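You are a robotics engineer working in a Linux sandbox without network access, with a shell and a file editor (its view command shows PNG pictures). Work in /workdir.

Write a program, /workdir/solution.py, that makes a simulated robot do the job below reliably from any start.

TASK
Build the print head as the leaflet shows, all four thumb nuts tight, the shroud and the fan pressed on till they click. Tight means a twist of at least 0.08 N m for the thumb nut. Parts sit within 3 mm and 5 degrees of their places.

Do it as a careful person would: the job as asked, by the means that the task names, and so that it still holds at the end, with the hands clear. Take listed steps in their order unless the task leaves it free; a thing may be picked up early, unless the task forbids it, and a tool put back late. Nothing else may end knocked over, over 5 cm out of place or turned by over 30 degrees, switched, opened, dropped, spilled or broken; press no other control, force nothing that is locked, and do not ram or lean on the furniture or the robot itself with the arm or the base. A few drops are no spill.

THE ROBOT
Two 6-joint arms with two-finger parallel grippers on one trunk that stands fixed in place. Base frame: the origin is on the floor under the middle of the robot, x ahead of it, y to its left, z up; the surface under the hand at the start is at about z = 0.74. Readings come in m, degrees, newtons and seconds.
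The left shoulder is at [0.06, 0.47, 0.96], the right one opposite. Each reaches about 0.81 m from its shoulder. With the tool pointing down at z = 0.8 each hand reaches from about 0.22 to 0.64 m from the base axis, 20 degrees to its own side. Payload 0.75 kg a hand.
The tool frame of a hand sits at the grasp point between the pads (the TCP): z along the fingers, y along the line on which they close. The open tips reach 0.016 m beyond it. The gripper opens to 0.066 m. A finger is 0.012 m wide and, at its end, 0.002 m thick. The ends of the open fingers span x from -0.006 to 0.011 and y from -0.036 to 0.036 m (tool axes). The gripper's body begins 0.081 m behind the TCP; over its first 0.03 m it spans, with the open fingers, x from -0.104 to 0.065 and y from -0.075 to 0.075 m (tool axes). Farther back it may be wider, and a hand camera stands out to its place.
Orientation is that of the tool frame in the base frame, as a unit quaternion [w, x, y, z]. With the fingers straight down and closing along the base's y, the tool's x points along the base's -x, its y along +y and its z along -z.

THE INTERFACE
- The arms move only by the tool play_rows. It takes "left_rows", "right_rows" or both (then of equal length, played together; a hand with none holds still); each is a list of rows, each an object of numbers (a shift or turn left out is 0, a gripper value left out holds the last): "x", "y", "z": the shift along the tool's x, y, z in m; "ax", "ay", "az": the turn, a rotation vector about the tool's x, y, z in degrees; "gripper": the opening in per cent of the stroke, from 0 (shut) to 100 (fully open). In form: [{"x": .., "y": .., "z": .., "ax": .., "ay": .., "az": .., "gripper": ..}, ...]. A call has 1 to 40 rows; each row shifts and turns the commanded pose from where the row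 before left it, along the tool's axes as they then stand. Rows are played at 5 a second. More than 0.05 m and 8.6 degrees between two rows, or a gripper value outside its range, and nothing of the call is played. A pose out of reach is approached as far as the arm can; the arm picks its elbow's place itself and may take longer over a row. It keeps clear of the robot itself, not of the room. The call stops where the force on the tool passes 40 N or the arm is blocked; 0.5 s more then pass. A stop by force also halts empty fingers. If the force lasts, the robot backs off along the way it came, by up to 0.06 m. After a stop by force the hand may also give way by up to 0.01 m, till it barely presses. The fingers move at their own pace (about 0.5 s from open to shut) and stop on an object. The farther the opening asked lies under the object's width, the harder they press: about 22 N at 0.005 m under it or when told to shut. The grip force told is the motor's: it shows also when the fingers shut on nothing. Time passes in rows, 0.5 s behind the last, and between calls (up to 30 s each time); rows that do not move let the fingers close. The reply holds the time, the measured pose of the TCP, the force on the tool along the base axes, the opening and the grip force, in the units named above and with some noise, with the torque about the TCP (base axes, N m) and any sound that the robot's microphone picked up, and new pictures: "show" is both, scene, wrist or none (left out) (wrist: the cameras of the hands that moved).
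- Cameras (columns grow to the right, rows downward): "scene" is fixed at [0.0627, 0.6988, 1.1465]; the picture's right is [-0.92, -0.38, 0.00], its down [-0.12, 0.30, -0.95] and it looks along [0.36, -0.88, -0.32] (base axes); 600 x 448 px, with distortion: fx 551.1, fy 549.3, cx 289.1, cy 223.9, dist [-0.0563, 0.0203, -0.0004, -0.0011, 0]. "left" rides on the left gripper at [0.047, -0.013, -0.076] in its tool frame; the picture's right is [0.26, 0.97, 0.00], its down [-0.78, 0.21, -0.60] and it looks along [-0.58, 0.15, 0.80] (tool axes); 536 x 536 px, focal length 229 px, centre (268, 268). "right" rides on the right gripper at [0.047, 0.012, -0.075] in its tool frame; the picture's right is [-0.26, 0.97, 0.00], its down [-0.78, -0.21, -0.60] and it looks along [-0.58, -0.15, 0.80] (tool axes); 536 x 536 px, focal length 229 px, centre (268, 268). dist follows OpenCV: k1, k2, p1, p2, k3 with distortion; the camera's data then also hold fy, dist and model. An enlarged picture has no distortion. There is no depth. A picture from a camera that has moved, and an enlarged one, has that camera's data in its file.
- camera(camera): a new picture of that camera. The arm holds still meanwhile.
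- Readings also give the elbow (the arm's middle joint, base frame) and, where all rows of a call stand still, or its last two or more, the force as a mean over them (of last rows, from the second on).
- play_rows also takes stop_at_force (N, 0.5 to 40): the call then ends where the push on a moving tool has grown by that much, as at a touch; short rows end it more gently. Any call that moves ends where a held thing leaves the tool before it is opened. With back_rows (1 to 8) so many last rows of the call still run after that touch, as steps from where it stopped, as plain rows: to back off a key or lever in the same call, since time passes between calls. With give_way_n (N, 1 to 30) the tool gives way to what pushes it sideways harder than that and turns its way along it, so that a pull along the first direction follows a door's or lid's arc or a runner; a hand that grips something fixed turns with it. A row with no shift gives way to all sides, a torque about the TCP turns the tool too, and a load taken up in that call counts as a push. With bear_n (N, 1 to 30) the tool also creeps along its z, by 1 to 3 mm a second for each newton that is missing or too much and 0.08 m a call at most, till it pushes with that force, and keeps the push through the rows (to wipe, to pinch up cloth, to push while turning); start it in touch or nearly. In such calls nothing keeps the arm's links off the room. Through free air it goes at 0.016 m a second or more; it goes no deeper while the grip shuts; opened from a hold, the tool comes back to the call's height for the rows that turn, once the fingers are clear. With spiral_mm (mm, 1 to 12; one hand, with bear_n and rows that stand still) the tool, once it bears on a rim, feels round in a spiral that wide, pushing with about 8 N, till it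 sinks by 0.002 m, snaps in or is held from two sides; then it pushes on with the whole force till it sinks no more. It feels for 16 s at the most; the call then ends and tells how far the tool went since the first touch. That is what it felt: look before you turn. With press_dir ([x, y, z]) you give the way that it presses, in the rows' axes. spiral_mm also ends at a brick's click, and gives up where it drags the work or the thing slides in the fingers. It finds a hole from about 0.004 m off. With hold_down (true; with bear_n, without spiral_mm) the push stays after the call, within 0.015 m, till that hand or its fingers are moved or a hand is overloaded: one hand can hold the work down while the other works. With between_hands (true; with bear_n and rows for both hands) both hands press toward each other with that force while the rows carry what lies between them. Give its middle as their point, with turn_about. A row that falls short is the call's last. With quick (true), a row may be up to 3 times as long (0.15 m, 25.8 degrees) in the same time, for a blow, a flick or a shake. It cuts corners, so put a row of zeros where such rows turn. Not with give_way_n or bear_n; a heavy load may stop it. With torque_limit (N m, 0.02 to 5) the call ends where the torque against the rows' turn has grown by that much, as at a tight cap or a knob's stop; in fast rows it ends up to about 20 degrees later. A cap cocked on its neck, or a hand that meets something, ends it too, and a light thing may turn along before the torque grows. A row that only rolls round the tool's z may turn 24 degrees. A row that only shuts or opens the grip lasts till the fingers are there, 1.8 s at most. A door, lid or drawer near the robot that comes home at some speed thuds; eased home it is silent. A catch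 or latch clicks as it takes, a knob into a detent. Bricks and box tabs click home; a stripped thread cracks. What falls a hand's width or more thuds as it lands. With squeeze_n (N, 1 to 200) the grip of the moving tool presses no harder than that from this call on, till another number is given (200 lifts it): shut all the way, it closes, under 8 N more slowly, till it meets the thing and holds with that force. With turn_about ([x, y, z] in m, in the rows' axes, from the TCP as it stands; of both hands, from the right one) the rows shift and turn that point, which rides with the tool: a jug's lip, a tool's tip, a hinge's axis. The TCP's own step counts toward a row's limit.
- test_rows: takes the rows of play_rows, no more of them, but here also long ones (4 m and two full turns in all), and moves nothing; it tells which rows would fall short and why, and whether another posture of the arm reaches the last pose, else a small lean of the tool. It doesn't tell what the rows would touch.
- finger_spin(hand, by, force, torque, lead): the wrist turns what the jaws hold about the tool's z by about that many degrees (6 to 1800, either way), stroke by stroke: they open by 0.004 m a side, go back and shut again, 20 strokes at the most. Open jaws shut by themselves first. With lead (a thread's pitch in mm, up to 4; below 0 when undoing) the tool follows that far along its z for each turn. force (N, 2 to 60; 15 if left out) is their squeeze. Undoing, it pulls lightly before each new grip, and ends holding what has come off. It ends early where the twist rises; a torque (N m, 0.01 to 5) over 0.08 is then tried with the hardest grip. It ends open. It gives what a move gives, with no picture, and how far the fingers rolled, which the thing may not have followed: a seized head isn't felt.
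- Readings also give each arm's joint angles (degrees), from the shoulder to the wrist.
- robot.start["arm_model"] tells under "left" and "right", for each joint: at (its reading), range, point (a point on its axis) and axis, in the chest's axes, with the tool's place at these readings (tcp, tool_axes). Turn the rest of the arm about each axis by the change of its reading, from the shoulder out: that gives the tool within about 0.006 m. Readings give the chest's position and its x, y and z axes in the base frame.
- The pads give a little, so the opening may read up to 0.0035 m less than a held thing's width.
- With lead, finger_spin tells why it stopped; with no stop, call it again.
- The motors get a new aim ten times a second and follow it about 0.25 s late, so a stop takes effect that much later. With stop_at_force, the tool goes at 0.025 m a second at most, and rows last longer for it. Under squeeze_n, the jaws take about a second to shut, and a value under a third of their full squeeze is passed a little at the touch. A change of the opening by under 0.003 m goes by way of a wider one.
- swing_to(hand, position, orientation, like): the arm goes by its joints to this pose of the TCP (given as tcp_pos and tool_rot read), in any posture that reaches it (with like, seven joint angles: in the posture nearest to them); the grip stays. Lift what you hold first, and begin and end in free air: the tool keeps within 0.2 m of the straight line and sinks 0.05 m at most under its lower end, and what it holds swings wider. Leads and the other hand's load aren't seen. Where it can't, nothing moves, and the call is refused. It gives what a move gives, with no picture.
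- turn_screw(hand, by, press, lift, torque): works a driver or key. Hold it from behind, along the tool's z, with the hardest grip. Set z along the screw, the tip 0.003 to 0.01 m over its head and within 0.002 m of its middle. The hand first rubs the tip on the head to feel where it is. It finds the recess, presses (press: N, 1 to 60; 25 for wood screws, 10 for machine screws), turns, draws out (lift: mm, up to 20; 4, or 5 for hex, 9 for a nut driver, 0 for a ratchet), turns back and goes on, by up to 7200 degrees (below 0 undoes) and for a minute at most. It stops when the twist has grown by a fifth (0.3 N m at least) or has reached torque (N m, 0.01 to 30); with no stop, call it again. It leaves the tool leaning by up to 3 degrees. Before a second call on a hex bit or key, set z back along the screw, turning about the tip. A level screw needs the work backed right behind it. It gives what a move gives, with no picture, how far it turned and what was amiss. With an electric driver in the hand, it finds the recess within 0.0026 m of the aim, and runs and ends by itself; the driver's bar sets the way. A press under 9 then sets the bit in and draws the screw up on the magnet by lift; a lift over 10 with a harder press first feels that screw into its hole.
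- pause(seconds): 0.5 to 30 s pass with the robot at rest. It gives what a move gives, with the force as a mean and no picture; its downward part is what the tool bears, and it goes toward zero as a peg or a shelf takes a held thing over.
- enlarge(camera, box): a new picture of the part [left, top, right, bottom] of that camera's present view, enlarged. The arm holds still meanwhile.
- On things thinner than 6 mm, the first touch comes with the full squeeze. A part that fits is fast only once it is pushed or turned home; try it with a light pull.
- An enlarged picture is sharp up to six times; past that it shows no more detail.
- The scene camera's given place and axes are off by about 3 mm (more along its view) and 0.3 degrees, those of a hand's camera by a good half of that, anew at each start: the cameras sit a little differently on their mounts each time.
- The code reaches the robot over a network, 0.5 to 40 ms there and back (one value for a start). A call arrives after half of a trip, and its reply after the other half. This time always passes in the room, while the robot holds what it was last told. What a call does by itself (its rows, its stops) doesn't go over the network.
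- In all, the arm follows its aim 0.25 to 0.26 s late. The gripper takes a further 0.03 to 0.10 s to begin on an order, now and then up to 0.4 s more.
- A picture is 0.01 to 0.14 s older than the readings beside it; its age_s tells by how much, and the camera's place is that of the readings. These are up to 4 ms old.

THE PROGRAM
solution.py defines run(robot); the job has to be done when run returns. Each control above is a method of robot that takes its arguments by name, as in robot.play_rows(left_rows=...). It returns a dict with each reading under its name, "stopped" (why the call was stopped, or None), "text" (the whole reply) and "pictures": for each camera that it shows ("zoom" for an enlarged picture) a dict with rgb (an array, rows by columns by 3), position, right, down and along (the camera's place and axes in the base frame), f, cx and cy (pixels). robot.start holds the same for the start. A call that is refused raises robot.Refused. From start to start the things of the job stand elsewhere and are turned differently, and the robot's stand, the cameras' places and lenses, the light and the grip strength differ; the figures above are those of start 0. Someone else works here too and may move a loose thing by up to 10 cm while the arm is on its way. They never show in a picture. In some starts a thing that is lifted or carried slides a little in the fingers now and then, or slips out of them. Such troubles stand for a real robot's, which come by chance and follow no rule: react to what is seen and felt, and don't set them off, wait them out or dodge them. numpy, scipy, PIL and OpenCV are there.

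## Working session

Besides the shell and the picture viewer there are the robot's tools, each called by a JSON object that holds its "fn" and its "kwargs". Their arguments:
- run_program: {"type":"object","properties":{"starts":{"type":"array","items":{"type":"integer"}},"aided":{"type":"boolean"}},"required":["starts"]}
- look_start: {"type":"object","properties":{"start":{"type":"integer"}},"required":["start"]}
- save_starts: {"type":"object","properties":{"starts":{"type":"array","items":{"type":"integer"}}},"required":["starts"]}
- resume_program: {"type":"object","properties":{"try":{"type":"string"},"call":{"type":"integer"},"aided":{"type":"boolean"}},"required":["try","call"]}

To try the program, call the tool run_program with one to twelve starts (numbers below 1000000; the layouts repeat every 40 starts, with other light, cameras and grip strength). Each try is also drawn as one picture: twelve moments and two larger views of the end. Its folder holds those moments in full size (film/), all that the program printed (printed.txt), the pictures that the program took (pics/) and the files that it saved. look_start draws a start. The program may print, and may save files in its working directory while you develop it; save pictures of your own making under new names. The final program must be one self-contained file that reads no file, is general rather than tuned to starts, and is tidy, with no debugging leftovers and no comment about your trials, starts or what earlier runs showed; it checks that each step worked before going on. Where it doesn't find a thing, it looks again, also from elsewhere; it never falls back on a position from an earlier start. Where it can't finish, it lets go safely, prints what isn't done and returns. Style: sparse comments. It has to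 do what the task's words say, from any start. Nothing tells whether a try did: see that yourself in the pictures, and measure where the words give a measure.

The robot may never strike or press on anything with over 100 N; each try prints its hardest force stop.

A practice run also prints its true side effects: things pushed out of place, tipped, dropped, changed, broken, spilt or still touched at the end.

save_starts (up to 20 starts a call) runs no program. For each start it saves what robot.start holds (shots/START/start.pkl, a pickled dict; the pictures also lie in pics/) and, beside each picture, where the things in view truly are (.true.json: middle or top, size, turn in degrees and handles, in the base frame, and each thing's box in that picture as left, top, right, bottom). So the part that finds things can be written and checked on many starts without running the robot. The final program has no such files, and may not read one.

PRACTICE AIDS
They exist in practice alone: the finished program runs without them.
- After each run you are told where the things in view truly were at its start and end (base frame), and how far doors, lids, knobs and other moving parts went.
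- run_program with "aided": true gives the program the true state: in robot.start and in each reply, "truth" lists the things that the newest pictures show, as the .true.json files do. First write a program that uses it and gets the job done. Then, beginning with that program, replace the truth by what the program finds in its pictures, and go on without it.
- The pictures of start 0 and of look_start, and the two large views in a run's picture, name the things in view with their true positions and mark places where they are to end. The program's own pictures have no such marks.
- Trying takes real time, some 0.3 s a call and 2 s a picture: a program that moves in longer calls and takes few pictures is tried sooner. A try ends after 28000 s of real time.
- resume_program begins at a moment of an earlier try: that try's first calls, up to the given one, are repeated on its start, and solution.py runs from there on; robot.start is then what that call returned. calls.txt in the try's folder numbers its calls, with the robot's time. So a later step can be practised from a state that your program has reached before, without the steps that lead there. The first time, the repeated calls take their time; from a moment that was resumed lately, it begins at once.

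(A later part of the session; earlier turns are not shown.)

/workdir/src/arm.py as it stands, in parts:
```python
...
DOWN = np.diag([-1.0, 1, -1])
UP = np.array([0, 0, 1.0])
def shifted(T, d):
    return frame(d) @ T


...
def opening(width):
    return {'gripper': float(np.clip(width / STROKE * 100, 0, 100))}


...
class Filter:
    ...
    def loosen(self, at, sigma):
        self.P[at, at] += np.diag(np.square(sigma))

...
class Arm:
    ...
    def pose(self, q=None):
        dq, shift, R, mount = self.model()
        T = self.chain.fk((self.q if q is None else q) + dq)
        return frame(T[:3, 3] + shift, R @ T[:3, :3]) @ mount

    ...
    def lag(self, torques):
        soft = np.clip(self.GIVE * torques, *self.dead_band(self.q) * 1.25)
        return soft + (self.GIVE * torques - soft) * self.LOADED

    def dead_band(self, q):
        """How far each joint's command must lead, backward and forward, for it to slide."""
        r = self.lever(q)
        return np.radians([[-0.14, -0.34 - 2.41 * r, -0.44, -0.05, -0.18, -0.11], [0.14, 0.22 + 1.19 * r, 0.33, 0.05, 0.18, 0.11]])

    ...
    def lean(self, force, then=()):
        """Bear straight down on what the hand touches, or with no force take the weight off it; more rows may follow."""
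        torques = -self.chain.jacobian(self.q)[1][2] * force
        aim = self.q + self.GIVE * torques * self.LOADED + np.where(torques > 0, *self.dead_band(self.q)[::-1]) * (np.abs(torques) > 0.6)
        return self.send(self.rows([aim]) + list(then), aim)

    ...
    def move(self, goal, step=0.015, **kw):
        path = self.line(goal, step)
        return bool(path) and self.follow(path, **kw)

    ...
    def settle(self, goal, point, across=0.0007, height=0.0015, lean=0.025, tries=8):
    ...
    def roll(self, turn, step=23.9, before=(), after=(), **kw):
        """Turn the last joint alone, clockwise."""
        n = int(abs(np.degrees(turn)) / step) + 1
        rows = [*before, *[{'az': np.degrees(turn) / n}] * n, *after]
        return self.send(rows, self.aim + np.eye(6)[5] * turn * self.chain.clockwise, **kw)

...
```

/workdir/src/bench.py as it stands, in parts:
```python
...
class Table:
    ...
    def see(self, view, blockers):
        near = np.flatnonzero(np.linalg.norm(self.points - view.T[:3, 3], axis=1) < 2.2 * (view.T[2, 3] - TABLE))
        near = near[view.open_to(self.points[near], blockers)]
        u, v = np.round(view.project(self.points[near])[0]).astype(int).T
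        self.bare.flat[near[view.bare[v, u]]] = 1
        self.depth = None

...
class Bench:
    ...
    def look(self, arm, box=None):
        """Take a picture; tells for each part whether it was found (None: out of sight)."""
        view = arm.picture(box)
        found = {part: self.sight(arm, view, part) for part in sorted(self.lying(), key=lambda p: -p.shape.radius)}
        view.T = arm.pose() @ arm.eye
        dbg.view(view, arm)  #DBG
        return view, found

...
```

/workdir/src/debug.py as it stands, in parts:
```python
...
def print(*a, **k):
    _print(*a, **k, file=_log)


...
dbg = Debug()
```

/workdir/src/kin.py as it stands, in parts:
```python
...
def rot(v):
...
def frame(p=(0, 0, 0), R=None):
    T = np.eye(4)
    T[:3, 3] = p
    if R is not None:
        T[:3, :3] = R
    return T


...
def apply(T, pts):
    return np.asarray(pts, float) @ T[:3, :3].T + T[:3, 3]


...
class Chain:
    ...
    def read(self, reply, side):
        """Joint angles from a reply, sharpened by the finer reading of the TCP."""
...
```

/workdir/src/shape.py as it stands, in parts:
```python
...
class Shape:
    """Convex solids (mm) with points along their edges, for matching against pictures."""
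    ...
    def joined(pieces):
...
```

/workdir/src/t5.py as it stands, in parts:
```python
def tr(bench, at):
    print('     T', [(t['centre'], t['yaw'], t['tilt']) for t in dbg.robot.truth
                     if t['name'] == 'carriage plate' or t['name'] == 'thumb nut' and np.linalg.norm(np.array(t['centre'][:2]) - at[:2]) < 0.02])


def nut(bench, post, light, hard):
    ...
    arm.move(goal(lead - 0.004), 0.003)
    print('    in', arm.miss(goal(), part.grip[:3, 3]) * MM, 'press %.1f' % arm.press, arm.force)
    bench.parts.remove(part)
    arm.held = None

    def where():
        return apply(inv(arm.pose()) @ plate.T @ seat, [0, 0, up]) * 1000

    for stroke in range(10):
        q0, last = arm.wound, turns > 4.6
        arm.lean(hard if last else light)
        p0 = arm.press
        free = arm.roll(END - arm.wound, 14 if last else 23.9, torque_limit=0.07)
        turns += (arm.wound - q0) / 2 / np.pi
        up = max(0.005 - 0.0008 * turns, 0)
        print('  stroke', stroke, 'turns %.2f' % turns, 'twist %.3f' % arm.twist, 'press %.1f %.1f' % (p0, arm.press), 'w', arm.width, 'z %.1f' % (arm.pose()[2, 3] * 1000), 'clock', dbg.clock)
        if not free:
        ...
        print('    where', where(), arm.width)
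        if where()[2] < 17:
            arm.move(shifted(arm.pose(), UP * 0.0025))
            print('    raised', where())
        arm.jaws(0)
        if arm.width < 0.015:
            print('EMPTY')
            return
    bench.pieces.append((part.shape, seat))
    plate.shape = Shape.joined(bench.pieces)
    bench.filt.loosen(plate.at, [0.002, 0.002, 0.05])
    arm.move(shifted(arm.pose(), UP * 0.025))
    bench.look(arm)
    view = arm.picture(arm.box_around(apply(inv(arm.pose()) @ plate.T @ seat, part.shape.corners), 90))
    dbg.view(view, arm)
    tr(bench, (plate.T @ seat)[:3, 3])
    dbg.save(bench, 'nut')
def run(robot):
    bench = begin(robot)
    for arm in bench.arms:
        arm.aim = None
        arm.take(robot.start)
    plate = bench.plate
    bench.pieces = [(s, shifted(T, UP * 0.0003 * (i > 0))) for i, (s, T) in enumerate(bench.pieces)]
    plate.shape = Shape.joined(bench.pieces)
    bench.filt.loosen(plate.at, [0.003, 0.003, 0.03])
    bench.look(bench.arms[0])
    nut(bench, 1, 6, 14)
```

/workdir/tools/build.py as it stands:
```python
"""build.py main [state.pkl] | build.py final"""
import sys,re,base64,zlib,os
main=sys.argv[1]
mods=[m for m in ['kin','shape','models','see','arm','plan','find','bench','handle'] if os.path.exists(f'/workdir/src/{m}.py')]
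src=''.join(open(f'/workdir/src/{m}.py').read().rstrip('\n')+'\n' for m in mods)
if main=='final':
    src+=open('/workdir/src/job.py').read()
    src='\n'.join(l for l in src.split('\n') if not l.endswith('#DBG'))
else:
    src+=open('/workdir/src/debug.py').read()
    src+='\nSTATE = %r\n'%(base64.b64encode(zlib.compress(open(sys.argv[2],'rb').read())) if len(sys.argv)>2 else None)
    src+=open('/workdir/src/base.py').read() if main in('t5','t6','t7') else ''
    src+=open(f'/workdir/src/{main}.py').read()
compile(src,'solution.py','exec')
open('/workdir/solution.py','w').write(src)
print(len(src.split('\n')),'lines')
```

```bash
cd /workdir; python3 - <<'E'
s=open('/workdir/src/arm.py').read()
s=s.replace('''        aim = self.q + self.GIVE * torques * self.LOADED + np.where(torques > 0, *self.dead_band(self.q)[::-1]) * (np.abs(torques) > 0.6)
''','''        torques[1] += bool(force) * 1.15 * self.dead_band(self.q)[1, 1] / self.GIVE[1]
        aim = self.q + self.lag(torques)
''')
open('/workdir/src/arm.py','w').write(s)
s=open('/workdir/src/t5.py').read()
a=s.index('    for stroke in range(10):'); b=s.index('    bench.pieces.append((part.shape, seat))')
s=s[:a]+'''    def see():
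        bench.filt.loosen(plate.at, [0.002, 0.002, 0.05])
        bench.look(arm)
        tr(bench, (plate.T @ seat)[:3, 3])
        print('    where', where(), arm.width)

    def steps(n):
        out = []
        for i in range(n):
            arm.roll(np.radians(3))
            out.append(arm.twist)
        print('    twist', np.array(out), '%.3f' % np.mean(out[1:]), 'press %.1f' % arm.press, arm.force, arm.width)

    for stroke in range(6):
        q0 = arm.wound
        arm.lean(light)
        p0 = arm.press
        free = arm.roll(END - arm.wound)
        turns += (arm.wound - q0) / 2 / np.pi
        up = max(0.005 - 0.0008 * turns, 0)
        print('  stroke', stroke, 'turns %.2f' % turns, 'twist %.3f' % arm.twist, 'press %.1f %.1f' % (p0, arm.press), 'w', arm.width, 'z %.1f' % (arm.pose()[2, 3] * 1000), 'clock', dbg.clock)
        plate.shape = Shape.joined(bench.pieces + [(part.shape, shifted(seat, UP * up))])
        arm.lean(0, [opening(0.024)])
        if stroke == 5:
            break
        arm.roll(-END - arm.wound, after=[opening(0)])
        if arm.width < 0.015:
            print('EMPTY')
            return
    arm.move(shifted(arm.pose(), UP * 0.012), still=0)
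    arm.roll(-END - arm.wound, after=[opening(0.013)])
    steps(5)
    see()
    x = arm.pose()[:3, 0]
    hold = lambda z: frame(apply(plate.T @ seat, [0, 0, up + 0.026 + z]), rot([0, 0, np.arctan2(-x[1], -x[0])]) @ DOWN)
    arm.settle(hold(0.0025), [0, 0, 0.016], across=0.0006, height=0.002, lean=0.012)
    arm.move(hold(-0.002), 0.003)
    print('    on top', where(), arm.press)
    arm.lean(15)
    print('    press %.1f' % arm.press, arm.force)
    arm.roll(np.radians(215), 16)
    see()
    steps(5)
    see()
    for f in (22, 30, 34):
        arm.lean(f)
        arm.lean(f + (f - arm.press) / 2)
        arm.roll(np.radians(15))
        steps(5)
        see()
    arm.lean(0)
'''+s[b:]
s=s.replace('nut(bench, 1, 6, 14)','nut(bench, 1, 4, 14)')
open('/workdir/src/t5.py','w').write(s)
E
python3 tools/build.py t5 runs/015_start0/state_317_mount.pkl
```

```text
1587 lines
```

{"fn": "resume_program", "kwargs": {"try": "015_start0", "call": 317, "aided": true}}

```text
start 0: the program ran to its end; ended at 465 s after 32 calls; force stops 0; side effects: none; picture: runs/023_start0/film.png
truly, at the start (base frame, m): carriage plate middle [0.445, -0.043, 0.76], turned -86.0 degrees; round spacer middle [0.537, -0.117, 0.744], turned 172.0 degrees; carriage wheel middle [0.318, -0.034, 0.745], turned -101.0 degrees; round spacer middle [0.305, 0.084, 0.744], turned -10.0 degrees; carriage wheel middle [0.33, 0.032, 0.745], turned 40.0 degrees; hex spacer middle [0.445, 0.201, 0.744], turned -169.0 degrees; carriage wheel middle [0.573, -0.312, 0.745], turned 93.0 degrees; hex spacer middle [0.364, -0.03, 0.744], turned -70.0 degrees; carriage wheel middle [0.499, -0.299, 0.745], turned 24.0 degrees; hot end mount middle [0.551, 0.09, 0.753], turned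 -101.0 degrees; hot end middle [0.369, 0.099, 0.751], turned -56.0 degrees; thumb nut middle [0.571, -0.043, 0.745], turned 142.0 degrees; thumb nut middle [0.605, -0.195, 0.745], turned 30.0 degrees; thumb nut middle [0.362, -0.221, 0.745], turned 172.0 degrees; thumb nut middle [0.414, -0.201, 0.745], turned -3.0 degrees; fan shroud middle [0.499, -0.192, 0.755], turned 91.0 degrees
truly, at the end (base frame, m): carriage plate middle [0.287, -0.018, 0.76], turned -81.0 degrees; carriage wheel middle [0.323, -0.052, 0.76], turned 129.0 degrees; round spacer middle [0.311, 0.026, 0.75], turned 84.0 degrees; carriage wheel middle [0.31, 0.026, 0.76], turned 159.0 degrees; hex spacer middle [0.264, -0.062, 0.75], turned 128.0 degrees; carriage wheel middle [0.264, -0.062, 0.76], turned -97.0 degrees; hex spacer middle [0.252, 0.017, 0.75], turned -8.0 degrees; carriage wheel middle [0.251, 0.017, 0.76], turned 115.0 degrees; hot end mount middle [0.287, -0.017, 0.778], turned -81.0 degrees; hot end middle [0.369, 0.099, 0.751], turned -56.0 degrees; thumb nut middle [0.571, -0.043, 0.745], turned 142.0 degrees; thumb nut middle [0.605, -0.195, 0.745], turned 30.0 degrees; thumb nut middle [0.277, -0.22, 0.75], turned -97.0 degrees; thumb nut middle [0.414, -0.201, 0.745], turned -3.0 degrees; fan shroud middle [0.499, -0.192, 0.755], turned 91.0 degrees; hot end fan middle [0.338, -0.149, 0.745], turned 70.0 degrees
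```

```bash
cd /workdir; grep -v -E 'settle|pic ' runs/023*/log.txt | cut -c1-220
```

```text
== nut [ 0.36 -0.22] right cost 1.9 tilt 0 plan 0.3 s
    TRUE nut [0.362, -0.221, 0.745] yaw 172.0 tilt 0 [0.74, 0.75] mine [ 362.5 -221.5  740. ]
    closed 0.0187 [-0.28 -0.12 -0.23 -0.54  0.14  0.08]
    grip 0.84/60 s2 [ 0.1  -0.39 20.72] moved [-0.75 -0.35  0.96  0.14 -0.45  0.2 ] w 0.0187
    in [-1.67 -1.76 -5.12 -0.26  0.26  0.12] press 0.6 [-5.05 -7.98  2.72]
  stroke 0 turns 0.91 twist 0.038 press 4.7 5.0 w 0.0187 z 799.2 clock 459.8
EMPTY
```

```bash
cd /workdir; ls; ls src tools runs | head -120; wc -l src/*.py
```

```text
cal0.pkl
cal12.pkl
cal5.pkl
exp1.py
exp2.py
exp3.py
fit1.pkl
o1.txt
pics
runs
shots
solution.py
src
start0
tools
view
runs:
002_start0
003_start0
004_start0
005_start0
005_start12
005_start5
006_start0
007_start0
008_start0
009_start0
009_start5
010_start0
011_start0
012_start0
012_start5
013_start0
013_start5
014_start5
015_start0
016_start0
017_start0
018_start0
019_start0
020_start0
020_start1
020_start2
020_start3
020_start4
020_start5
020_start6
020_start7
021_start0
022_start0
022_start2
022_start7
023_start0

src:
arm.py
base.py
bench.py
debug.py
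handle.py
kin.py
models.py
plan.py
see.py
shape.py
t1.py
t2.py
t3.py
t4.py
t5.py
t6.py

tools:
an1.py
an2.py
an3.py
an4.py
an5.py
an6.py
an7.py
an8.py
build.py
dev.py
fake.py
fit1.py
fit2.py
fit3.py
fit4.py
lay.py
meas.py
mont.py
ov.py
par.py
par_mount.py
par_plate.py
par_small.py
rect.py
  309 src/arm.py
  105 src/base.py
  161 src/bench.py
  109 src/debug.py
  103 src/handle.py
  120 src/kin.py
  132 src/models.py
  138 src/plan.py
  187 src/see.py
  122 src/shape.py
  110 src/t1.py
   18 src/t2.py
   19 src/t3.py
  144 src/t4.py
  103 src/t5.py
   21 src/t6.py
 1901 total
```

```bash
cd /workdir; cat src/kin.py src/arm.py
```

```text
import numpy as np
from scipy.spatial.transform import Rotation


def rot(v):
    v = np.asarray(v, float)
    a = np.sqrt(v @ v)
    if a < 1e-12:
        return np.eye(3)
    x, y, z = v / a
    K = np.array([[0, -z, y], [z, 0, -x], [-y, x, 0]])
    return np.eye(3) + np.sin(a) * K + (1 - np.cos(a)) * K @ K


def rotvec(R):
    return Rotation.from_matrix(R).as_rotvec()


def frame(p=(0, 0, 0), R=None):
    T = np.eye(4)
    T[:3, 3] = p
    if R is not None:
        T[:3, :3] = R
    return T


def inv(T):
    return frame(-T[:3, :3].T @ T[:3, 3], T[:3, :3].T)


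def apply(T, pts):
    return np.asarray(pts, float) @ T[:3, :3].T + T[:3, 3]


def gap(A, B):
    return np.r_[A[:3, 3] - B[:3, 3], rotvec(A[:3, :3] @ B[:3, :3].T)]


class Chain:
    def __init__(self, start, side):
        m = start['arm_model'][side]
        self.used = [0, 1, 3, 4, 5, 6]
        chest = np.array(start['chest position'])
        self.q0 = np.radians(m['at'])[self.used]
        self.limits = np.radians(m['range'])[self.used]
        self.points = np.array(m['point'])[self.used] + chest
        self.axes = np.array(m['axis'])[self.used]
        self.axes /= np.linalg.norm(self.axes, axis=1)[:, None]
        self.home = frame(m['tcp'] + chest, Rotation.from_matrix(np.array(m['tool_axes']).T).as_matrix())
        S, E, W = self.points[[1, 2, 4]]
        self.upper, self.fore, self.hand = (np.linalg.norm(v) for v in (E - S, W - E, self.home[:3, 3] - W))
        self.stretch = self.upper + self.fore

    @property
    def clockwise(self):
        return np.sign(self.axes[5] @ self.home[:3, 2])

    def links(self, q):
        T, points, axes = np.eye(4), [], []
        for p, a, d in zip(self.points, self.axes, q - self.q0):
            points.append(apply(T, p))
            axes.append(T[:3, :3] @ a)
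            R = rot(a * d)
            T = T @ frame(p - R @ p, R)
        return T @ self.home, np.array(points), np.array(axes)

    def fk(self, q):
        return self.links(q)[0]

    def jacobian(self, q):
        T, points, axes = self.links(q)
        return T, np.vstack([np.cross(axes, T[:3, 3] - points).T, axes.T])

    def ik(self, goal, q):
        q = q.copy()
        for _ in range(40):
            T, J = self.jacobian(q)
            e = gap(goal, T)
            if np.abs(e).max() < 1e-6:
                break
            step = np.linalg.solve(J.T @ J + 1e-6 * np.eye(6), J.T @ e)
            q += step * min(1, 0.3 / np.abs(step).max())
        return q

    def closed_ik(self, goal, margin):
        """The elbow-up posture with an unrolled forearm; None where the wrist is out of reach."""
        S, W, upper, fore = self.points[1], self.points[4], self.upper, self.fore
        to = goal[:3, 3] - goal[:3, 2] * self.hand - S
        if not 0.2 < np.linalg.norm(to) < self.stretch - 0.004 - margin:
            return None

        def angles(v):
            d = np.linalg.norm(v)
            lift = np.arcsin(v[2] / d) + np.arccos((upper ** 2 + d * d - fore ** 2) / (2 * upper * d))
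            return np.array([np.arctan2(v[1], v[0]) * self.axes[0, 2], -lift, -np.arccos((upper ** 2 + fore ** 2 - d * d) / (2 * upper * fore))])

        q = self.q0.copy()
        q[:3] += angles(to) - angles(W - S)
        q[3] = 0
        T, _, axes = self.links(q)
        for j, k in ((4, 2), (5, 0)):
            a, b = (v - axes[j] * (v @ axes[j]) for v in (T[:3, k], goal[:3, k]))
            q[j] += np.arctan2(axes[j] @ np.cross(a, b), a @ b)
            T, _, axes = self.links(q)
        q = self.ik(goal, q)
        return q if np.abs(gap(goal, self.fk(q))).max() < 1e-4 else None

    def read(self, reply, side):
        """Joint angles from a reply, sharpened by the finer reading of the TCP."""
        coarse = np.radians(reply[side + '_joint angles'])[self.used]
        T, J = self.jacobian(coarse)
        w = np.r_[[1 / 1e-4] * 3, [1 / 1e-3] * 3, [1 / 7e-4] * 6]
        b = np.r_[gap(read_pose(reply, side), T), np.zeros(6)]
        return coarse + np.linalg.lstsq(np.vstack([J, np.eye(6)]) * w[:, None], b * w, rcond=None)[0]


def read_pose(reply, side):
    w, x, y, z = reply[side + '_tool_rot']
    return frame(reply[side + '_tcp_pos'], Rotation.from_quat([x, y, z, w]).as_matrix())


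TABLE = 0.74
STROKE = 0.066
DOWN = np.diag([-1.0, 1, -1])
UP = np.array([0, 0, 1.0])


def shifted(T, d):
    return frame(d) @ T


def turned(yaw):
    return frame(R=rot([0, 0, yaw]))


def heading(T):
    return np.arctan2(T[1, 0], T[0, 0])


def camera_pose(pic):
    return frame(pic['position'], Rotation.from_matrix(np.array([pic['right'], pic['down'], pic['along']]).T).as_matrix())


def opening(width):
    return {'gripper': float(np.clip(width / STROKE * 100, 0, 100))}


def hand_parts(T, width):
    return [(SHAPES['finger+'], T @ frame([0, width / 2, 0])), (SHAPES['finger-'], T @ frame([0, -width / 2, 0]))]


class Filter:
    """A Kalman filter over the errors of both arms and the places of the parts."""

    def __init__(self):
        self.x, self.P = np.zeros(0), np.zeros((0, 0))

    def add(self, mean, sigma):
        n = len(self.x)
        self.x = np.r_[self.x, mean]
        self.P = np.pad(self.P, (0, len(mean)))
        self.P[n:, n:] = np.diag(np.square(sigma))
        return slice(n, len(self.x))

    def reset(self, at, mean, sigma):
        self.x[at], self.P[at], self.P[:, at] = mean, 0, 0
        self.loosen(at, sigma)

    def loosen(self, at, sigma):
        self.P[at, at] += np.diag(np.square(sigma))

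    def fade(self, at, keep, sigma):
        self.x[at] *= keep
        self.P[at] *= keep
        self.P[:, at] *= keep
        self.loosen(at, sigma * np.sqrt(1 - keep ** 2))

    def update(self, H, info, pull):
        PH = self.P @ H.T
        K = PH @ np.linalg.inv(np.eye(len(H)) + info @ H @ PH)
        self.x += K @ pull
        self.P -= K @ info @ PH.T
        self.P = (self.P + self.P.T) / 2


class Arm:
    """One arm: where its hand truly is, and moves that make up for the joints' friction."""

    GIVE = np.radians([0.66, 0.66, 0.34, 0.9, 0.87, 2])
    LOADED = 0.22
    LOCAL = np.r_[[0.0009] * 3, [0.004] * 3]

    def __init__(self, robot, side, filt):
        self.robot, self.side, self.filt = robot, side, filt
        self.chain = Chain(robot.start, side)
        self.sign = 1 if side == 'left' else -1
        self.shoulder = self.chain.points[1]
        self.aim = None
        self.take(robot.start)
        self.q_seen = self.q
        self.q_mid = self.chain.ik(frame([0.42, 0.18 * self.sign, TABLE + 0.06], rot([0, 0, -0.7 * self.sign]) @ DOWN), self.q)
        self.mid, self.J_mid = self.chain.jacobian(self.q_mid)
        self.offsets = filt.add(np.zeros(6), np.radians([0.7, 0.7, 1.2, 2.5, 2.5, 3]))
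        self.shift = filt.add(np.zeros(3), [0.004] * 3)
        self.mounting = filt.add(np.zeros(6), [0.0008] * 3 + [0.003] * 3)
        self.local = filt.add(np.zeros(6), self.LOCAL)
        pic = robot.start['pictures'][side]
        self.eye = inv(self.chain.fk(self.q)) @ camera_pose(pic)
        self.lens = pic['f'], np.array([pic['cx'], pic['cy']]), np.array(pic['rgb'].shape[1::-1])
        self.wood, self.held, self.parked = None, None, False

    def model(self):
        x = self.filt.x
        dq, local, mount = x[self.offsets], x[self.local], x[self.mounting]
        shift = x[self.shift] + local[:3] + self.mid[:3, 3] - self.chain.fk(self.q_mid + dq)[:3, 3]
        return dq, shift, rot(local[3:]), frame(mount[:3], rot(mount[3:]))

    def pose(self, q=None):
        dq, shift, R, mount = self.model()
        T = self.chain.fk((self.q if q is None else q) + dq)
        return frame(T[:3, 3] + shift, R @ T[:3, :3]) @ mount

    def slopes(self, point):
        """How the hand's true pose, taken at a point, changes with the filter's state."""
        T, J = self.chain.jacobian(self.q + self.filt.x[self.offsets])
        H = np.zeros((6, len(self.filt.x)))
        H[:, self.offsets] = J
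        H[:3, self.offsets] -= self.J_mid[:3]
        H[:3, self.shift] = np.eye(3)
        H[:, self.mounting] = np.kron(np.eye(2), T[:3, :3])
        H[:, self.local] = np.eye(6)
        H[:3] += np.cross(H[3:].T, point - T[:3, 3]).T
        return H

    def solve(self, goal, margin=0.0):
        """Joint readings that bring the hand to a true pose, or None."""
        dq, shift, R, mount = self.model()
        T = goal @ inv(mount)
        q = self.chain.closed_ik(frame(T[:3, 3] - shift, R.T @ T[:3, :3]), margin)
        if q is None:
            return None
        q = q - dq
        q[5] = (q[5] + np.pi) % (2 * np.pi) - np.pi
        room = np.minimum(q - self.chain.limits[:, 0], self.chain.limits[:, 1] - q)
        return q if room.min() > 0.03 + 10 * margin else None

    def take(self, reply):
        """Keep the readings; the torques tell how far each joint's command, its aim, is ahead of it."""
        side = self.side
        self.q, self.width = self.chain.read(reply, side), reply[side + '_grip_width']
        self.force = np.array(reply.get(side + '_mean force', reply[side + '_force']))
        _, points, axes = self.chain.links(self.q)
        self.torques = -np.r_[np.cross(axes, points[4] - points)[:3] @ self.force, axes[3:] @ reply[side + '_ft_torque']]
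        felt = self.q + self.lag(self.torques)
        known = self.aim is not None and not reply.get('stopped') and np.abs(felt - self.aim).max() < 0.03
        self.aim = 0.55 * felt + 0.45 * self.aim if known else felt
        return reply

    def lag(self, torques):
        soft = np.clip(self.GIVE * torques, *self.dead_band(self.q) * 1.25)
        return soft + (self.GIVE * torques - soft) * self.LOADED

    def dead_band(self, q):
        """How far each joint's command must lead, backward and forward, for it to slide."""
        r = self.lever(q)
        return np.radians([[-0.14, -0.34 - 2.41 * r, -0.44, -0.05, -0.18, -0.11], [0.14, 0.22 + 1.19 * r, 0.33, 0.05, 0.18, 0.11]])

    def lever(self, q):
        points = self.chain.links(q)[1]
        return np.linalg.norm((points[4] - points[1])[:2])

    @property
    def press(self):
        """The force with which the hand bears down, once it has been sent downward."""
        return (self.torques[1] - 1.15 * self.dead_band(self.q)[1, 1] / self.GIVE[1]) / self.lever(self.q)

    def play(self, rows, **kw):
        self.parked = False
        stopped = self.take(self.robot.play_rows(**{self.side + '_rows': rows}, **kw))['stopped']
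        if stopped:  #DBG
            print('  STOP', self.side, stopped)  #DBG
        return not stopped

    def rows(self, aims):
        rows = []
        for a, b in zip([self.aim] + aims, aims):
            e = gap(self.chain.fk(b), self.chain.fk(a))
            n = int(max(np.linalg.norm(e[:3]) / 0.046, np.linalg.norm(e[3:]) / 0.145)) + 1
            poses = [self.chain.fk(q) for q in np.linspace(a, b, n + 1)]
            for A, B in zip(poses, poses[1:]):
                D = inv(A) @ B
                rows.append(dict(zip(('x', 'y', 'z', 'ax', 'ay', 'az'), np.r_[D[:3, 3], np.degrees(rotvec(D[:3, :3]))].tolist())))
        return rows

    def send(self, rows, aim, **kw):
        for i in range(0, len(rows), 40):
            self.aim = aim
            if not self.play(rows[i:i + 40], **kw):
                return False
        return True

    def follow(self, path, grip=None, still=2, **kw):
        """Go through joint readings, one to a row; each joint is led by its dead band."""
        slack, last, aims = self.aim - self.q, self.q, []
        before = self.q, self.torques, self.aim  #DBG
        for q in path:
            going = np.abs(q - last) > np.radians(0.03)
            slack = np.where(going, np.where(q > last, *self.dead_band(q)[::-1]), slack)
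            last = np.where(going, q, last)
            aims.append(last + slack)
        rows = self.rows(aims)
        if grip is not None:
            rows[0].update(opening(grip))
        done = self.send(rows + [{}] * still, aims[-1], **kw)
        dbg.move(self, before, path, [before[2]] + aims, still, 0)  #DBG
        return done

    def lean(self, force, then=()):
        """Bear straight down on what the hand touches, or with no force take the weight off it; more rows may follow."""
        torques = -self.chain.jacobian(self.q)[1][2] * force
        torques[1] += bool(force) * 1.15 * self.dead_band(self.q)[1, 1] / self.GIVE[1]
        aim = self.q + self.lag(torques)
        return self.send(self.rows([aim]) + list(then), aim)

    def line(self, goal, step=0.015, start=None):
        """Joint readings along a straight line to a true pose."""
        start = self.pose() if start is None else start
        e = gap(goal, start)
        n = int(max(np.linalg.norm(e[:3]) / step, np.linalg.norm(e[3:]) / 0.12)) + 1
        path = [self.solve(frame(start[:3, 3] + e[:3] * t, rot(e[3:] * t) @ start[:3, :3])) for t in np.arange(1, n + 1) / n]
        return [q for q in path if q is not None]

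    def move(self, goal, step=0.015, **kw):
        path = self.line(goal, step)
        return bool(path) and self.follow(path, **kw)

    def miss(self, goal, point):
        now = self.pose()
        return np.r_[apply(goal, point) - apply(now, point), gap(goal, now)[3:]]

    def nudge(self, goal, point):
        """A small level correction, made with the joints that have little friction."""
        T, J = self.chain.jacobian(self.q)
        J[:3] += np.cross(J[3:].T, T[:3, :3] @ point).T
        w, free = np.r_[5000, 5000, 0, 100, 100, 300], [0, 3, 4, 5]
        A = np.vstack([J[:, free] * w[:, None], np.diag([300, 100, 100, 60])])
        q = self.q.copy()
        q[free] += np.linalg.lstsq(A, np.r_[self.miss(goal, point) * w, np.zeros(4)], rcond=None)[0]
        return self.follow([q])

    def settle(self, goal, point, across=0.0007, height=0.0015, lean=0.025, tries=8):
        for left in range(tries, -1, -1):
            e = self.miss(goal, point)
            print('    settle', (e * MM).round(2))  #DBG
            level = abs(e[2]) < height and np.abs(e[3:]).max() < lean
            if level and np.hypot(*e[:2]) < across:
                return True
            if left:
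                self.nudge(goal, point) if level and np.hypot(*e[:2]) < 0.003 else self.move(goal)
        return False

    @property
    def twist(self):
        """The clockwise torque of the last joint, its own friction included."""
        return self.torques[5] * self.chain.clockwise

    @property
    def wound(self):
        return self.q[5] * self.chain.clockwise

    def roll(self, turn, step=23.9, before=(), after=(), **kw):
        """Turn the last joint alone, clockwise."""
        n = int(abs(np.degrees(turn)) / step) + 1
        rows = [*before, *[{'az': np.degrees(turn) / n}] * n, *after]
        return self.send(rows, self.aim + np.eye(6)[5] * turn * self.chain.clockwise, **kw)

    def jaws(self, width, **kw):
        return self.play([opening(width)], **kw)

    def picture(self, box=None):
        if box is None:
            pic = self.robot.camera(camera=self.side)['pictures'][self.side]
        else:
            pic = self.robot.enlarge(camera=self.side, box=[int(v) for v in box])['pictures']['zoom']
        e = gap(self.chain.fk(self.q), self.chain.fk(self.q_seen))
        keep = np.exp(-np.linalg.norm(e[:3]) / 0.15 - np.linalg.norm(e[3:]) / 2 - 0.01)
        self.filt.fade(self.local, keep, self.LOCAL)
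        self.q_seen = self.q
        view = View(pic, self.pose() @ self.eye, self.wood)
        if self.wood is None and box is None:
            self.wood = view.wood
        return view

    def box_around(self, points, least=80):
        """A square of the hand's picture that holds points given in the hand's frame."""
        c = apply(inv(self.eye), points)
        f, centre, size = self.lens
        uv = c[:, :2] / c[:, 2:] * f + centre
        half = min(max(least / 2, np.ptp(uv, axis=0).max() / 2 + 10), size.min() / 2)
        mid = np.clip((uv.min(0) + uv.max(0)) / 2, half, size - half)
        return np.r_[mid - half, mid + half]

    def blockers(self, T=None, margin=0.001):
        T = self.pose() if T is None else T
        out = [(shape, F, margin) for shape, F in hand_parts(T, self.width)]
        if self.held:
            out.append((self.held.shape, T @ self.held.grip, 0.0015))
        return out

    def fit_fingers(self, views):
        """Find how the camera truly sits to the fingers, from pictures of the open hand."""
        tips = Shape.joined([(shape, T) for shape, T in hand_parts(np.eye(4), STROKE)])
        tips.weight = tips.weight * (tips.pts[:, 2] > -0.025)
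        fits = []
        for view in views:
            T, view.T = view.T, self.eye
            tries = []
            for z in (-0.004, 0, 0.004):
                for x, y in ((0, 0), (0.002, 0), (-0.002, 0), (0, 0.002), (0, -0.002)):
                    body = Body(tips, np.eye(4), spread([0.003] * 3 + [0.001] * 3))
                    body.T = frame([x - z / 2, y, z])
                    tries.append(refine(view, body))
            fits.append(max(tries, key=lambda b: b.score))
            view.T = T
        best = max(b.score for b in fits)
        error = np.median([gap(b.T, np.eye(4)) for b in fits if b.score > best - 0.1], axis=0)
        print('fingers', self.side, [round(b.score, 2) for b in fits], (np.array([b.T[:3, 3] for b in fits]) * 1000).round(1).tolist())  #DBG
        self.eye = inv(frame(error[:3], rot(error[3:]))) @ self.eye
```

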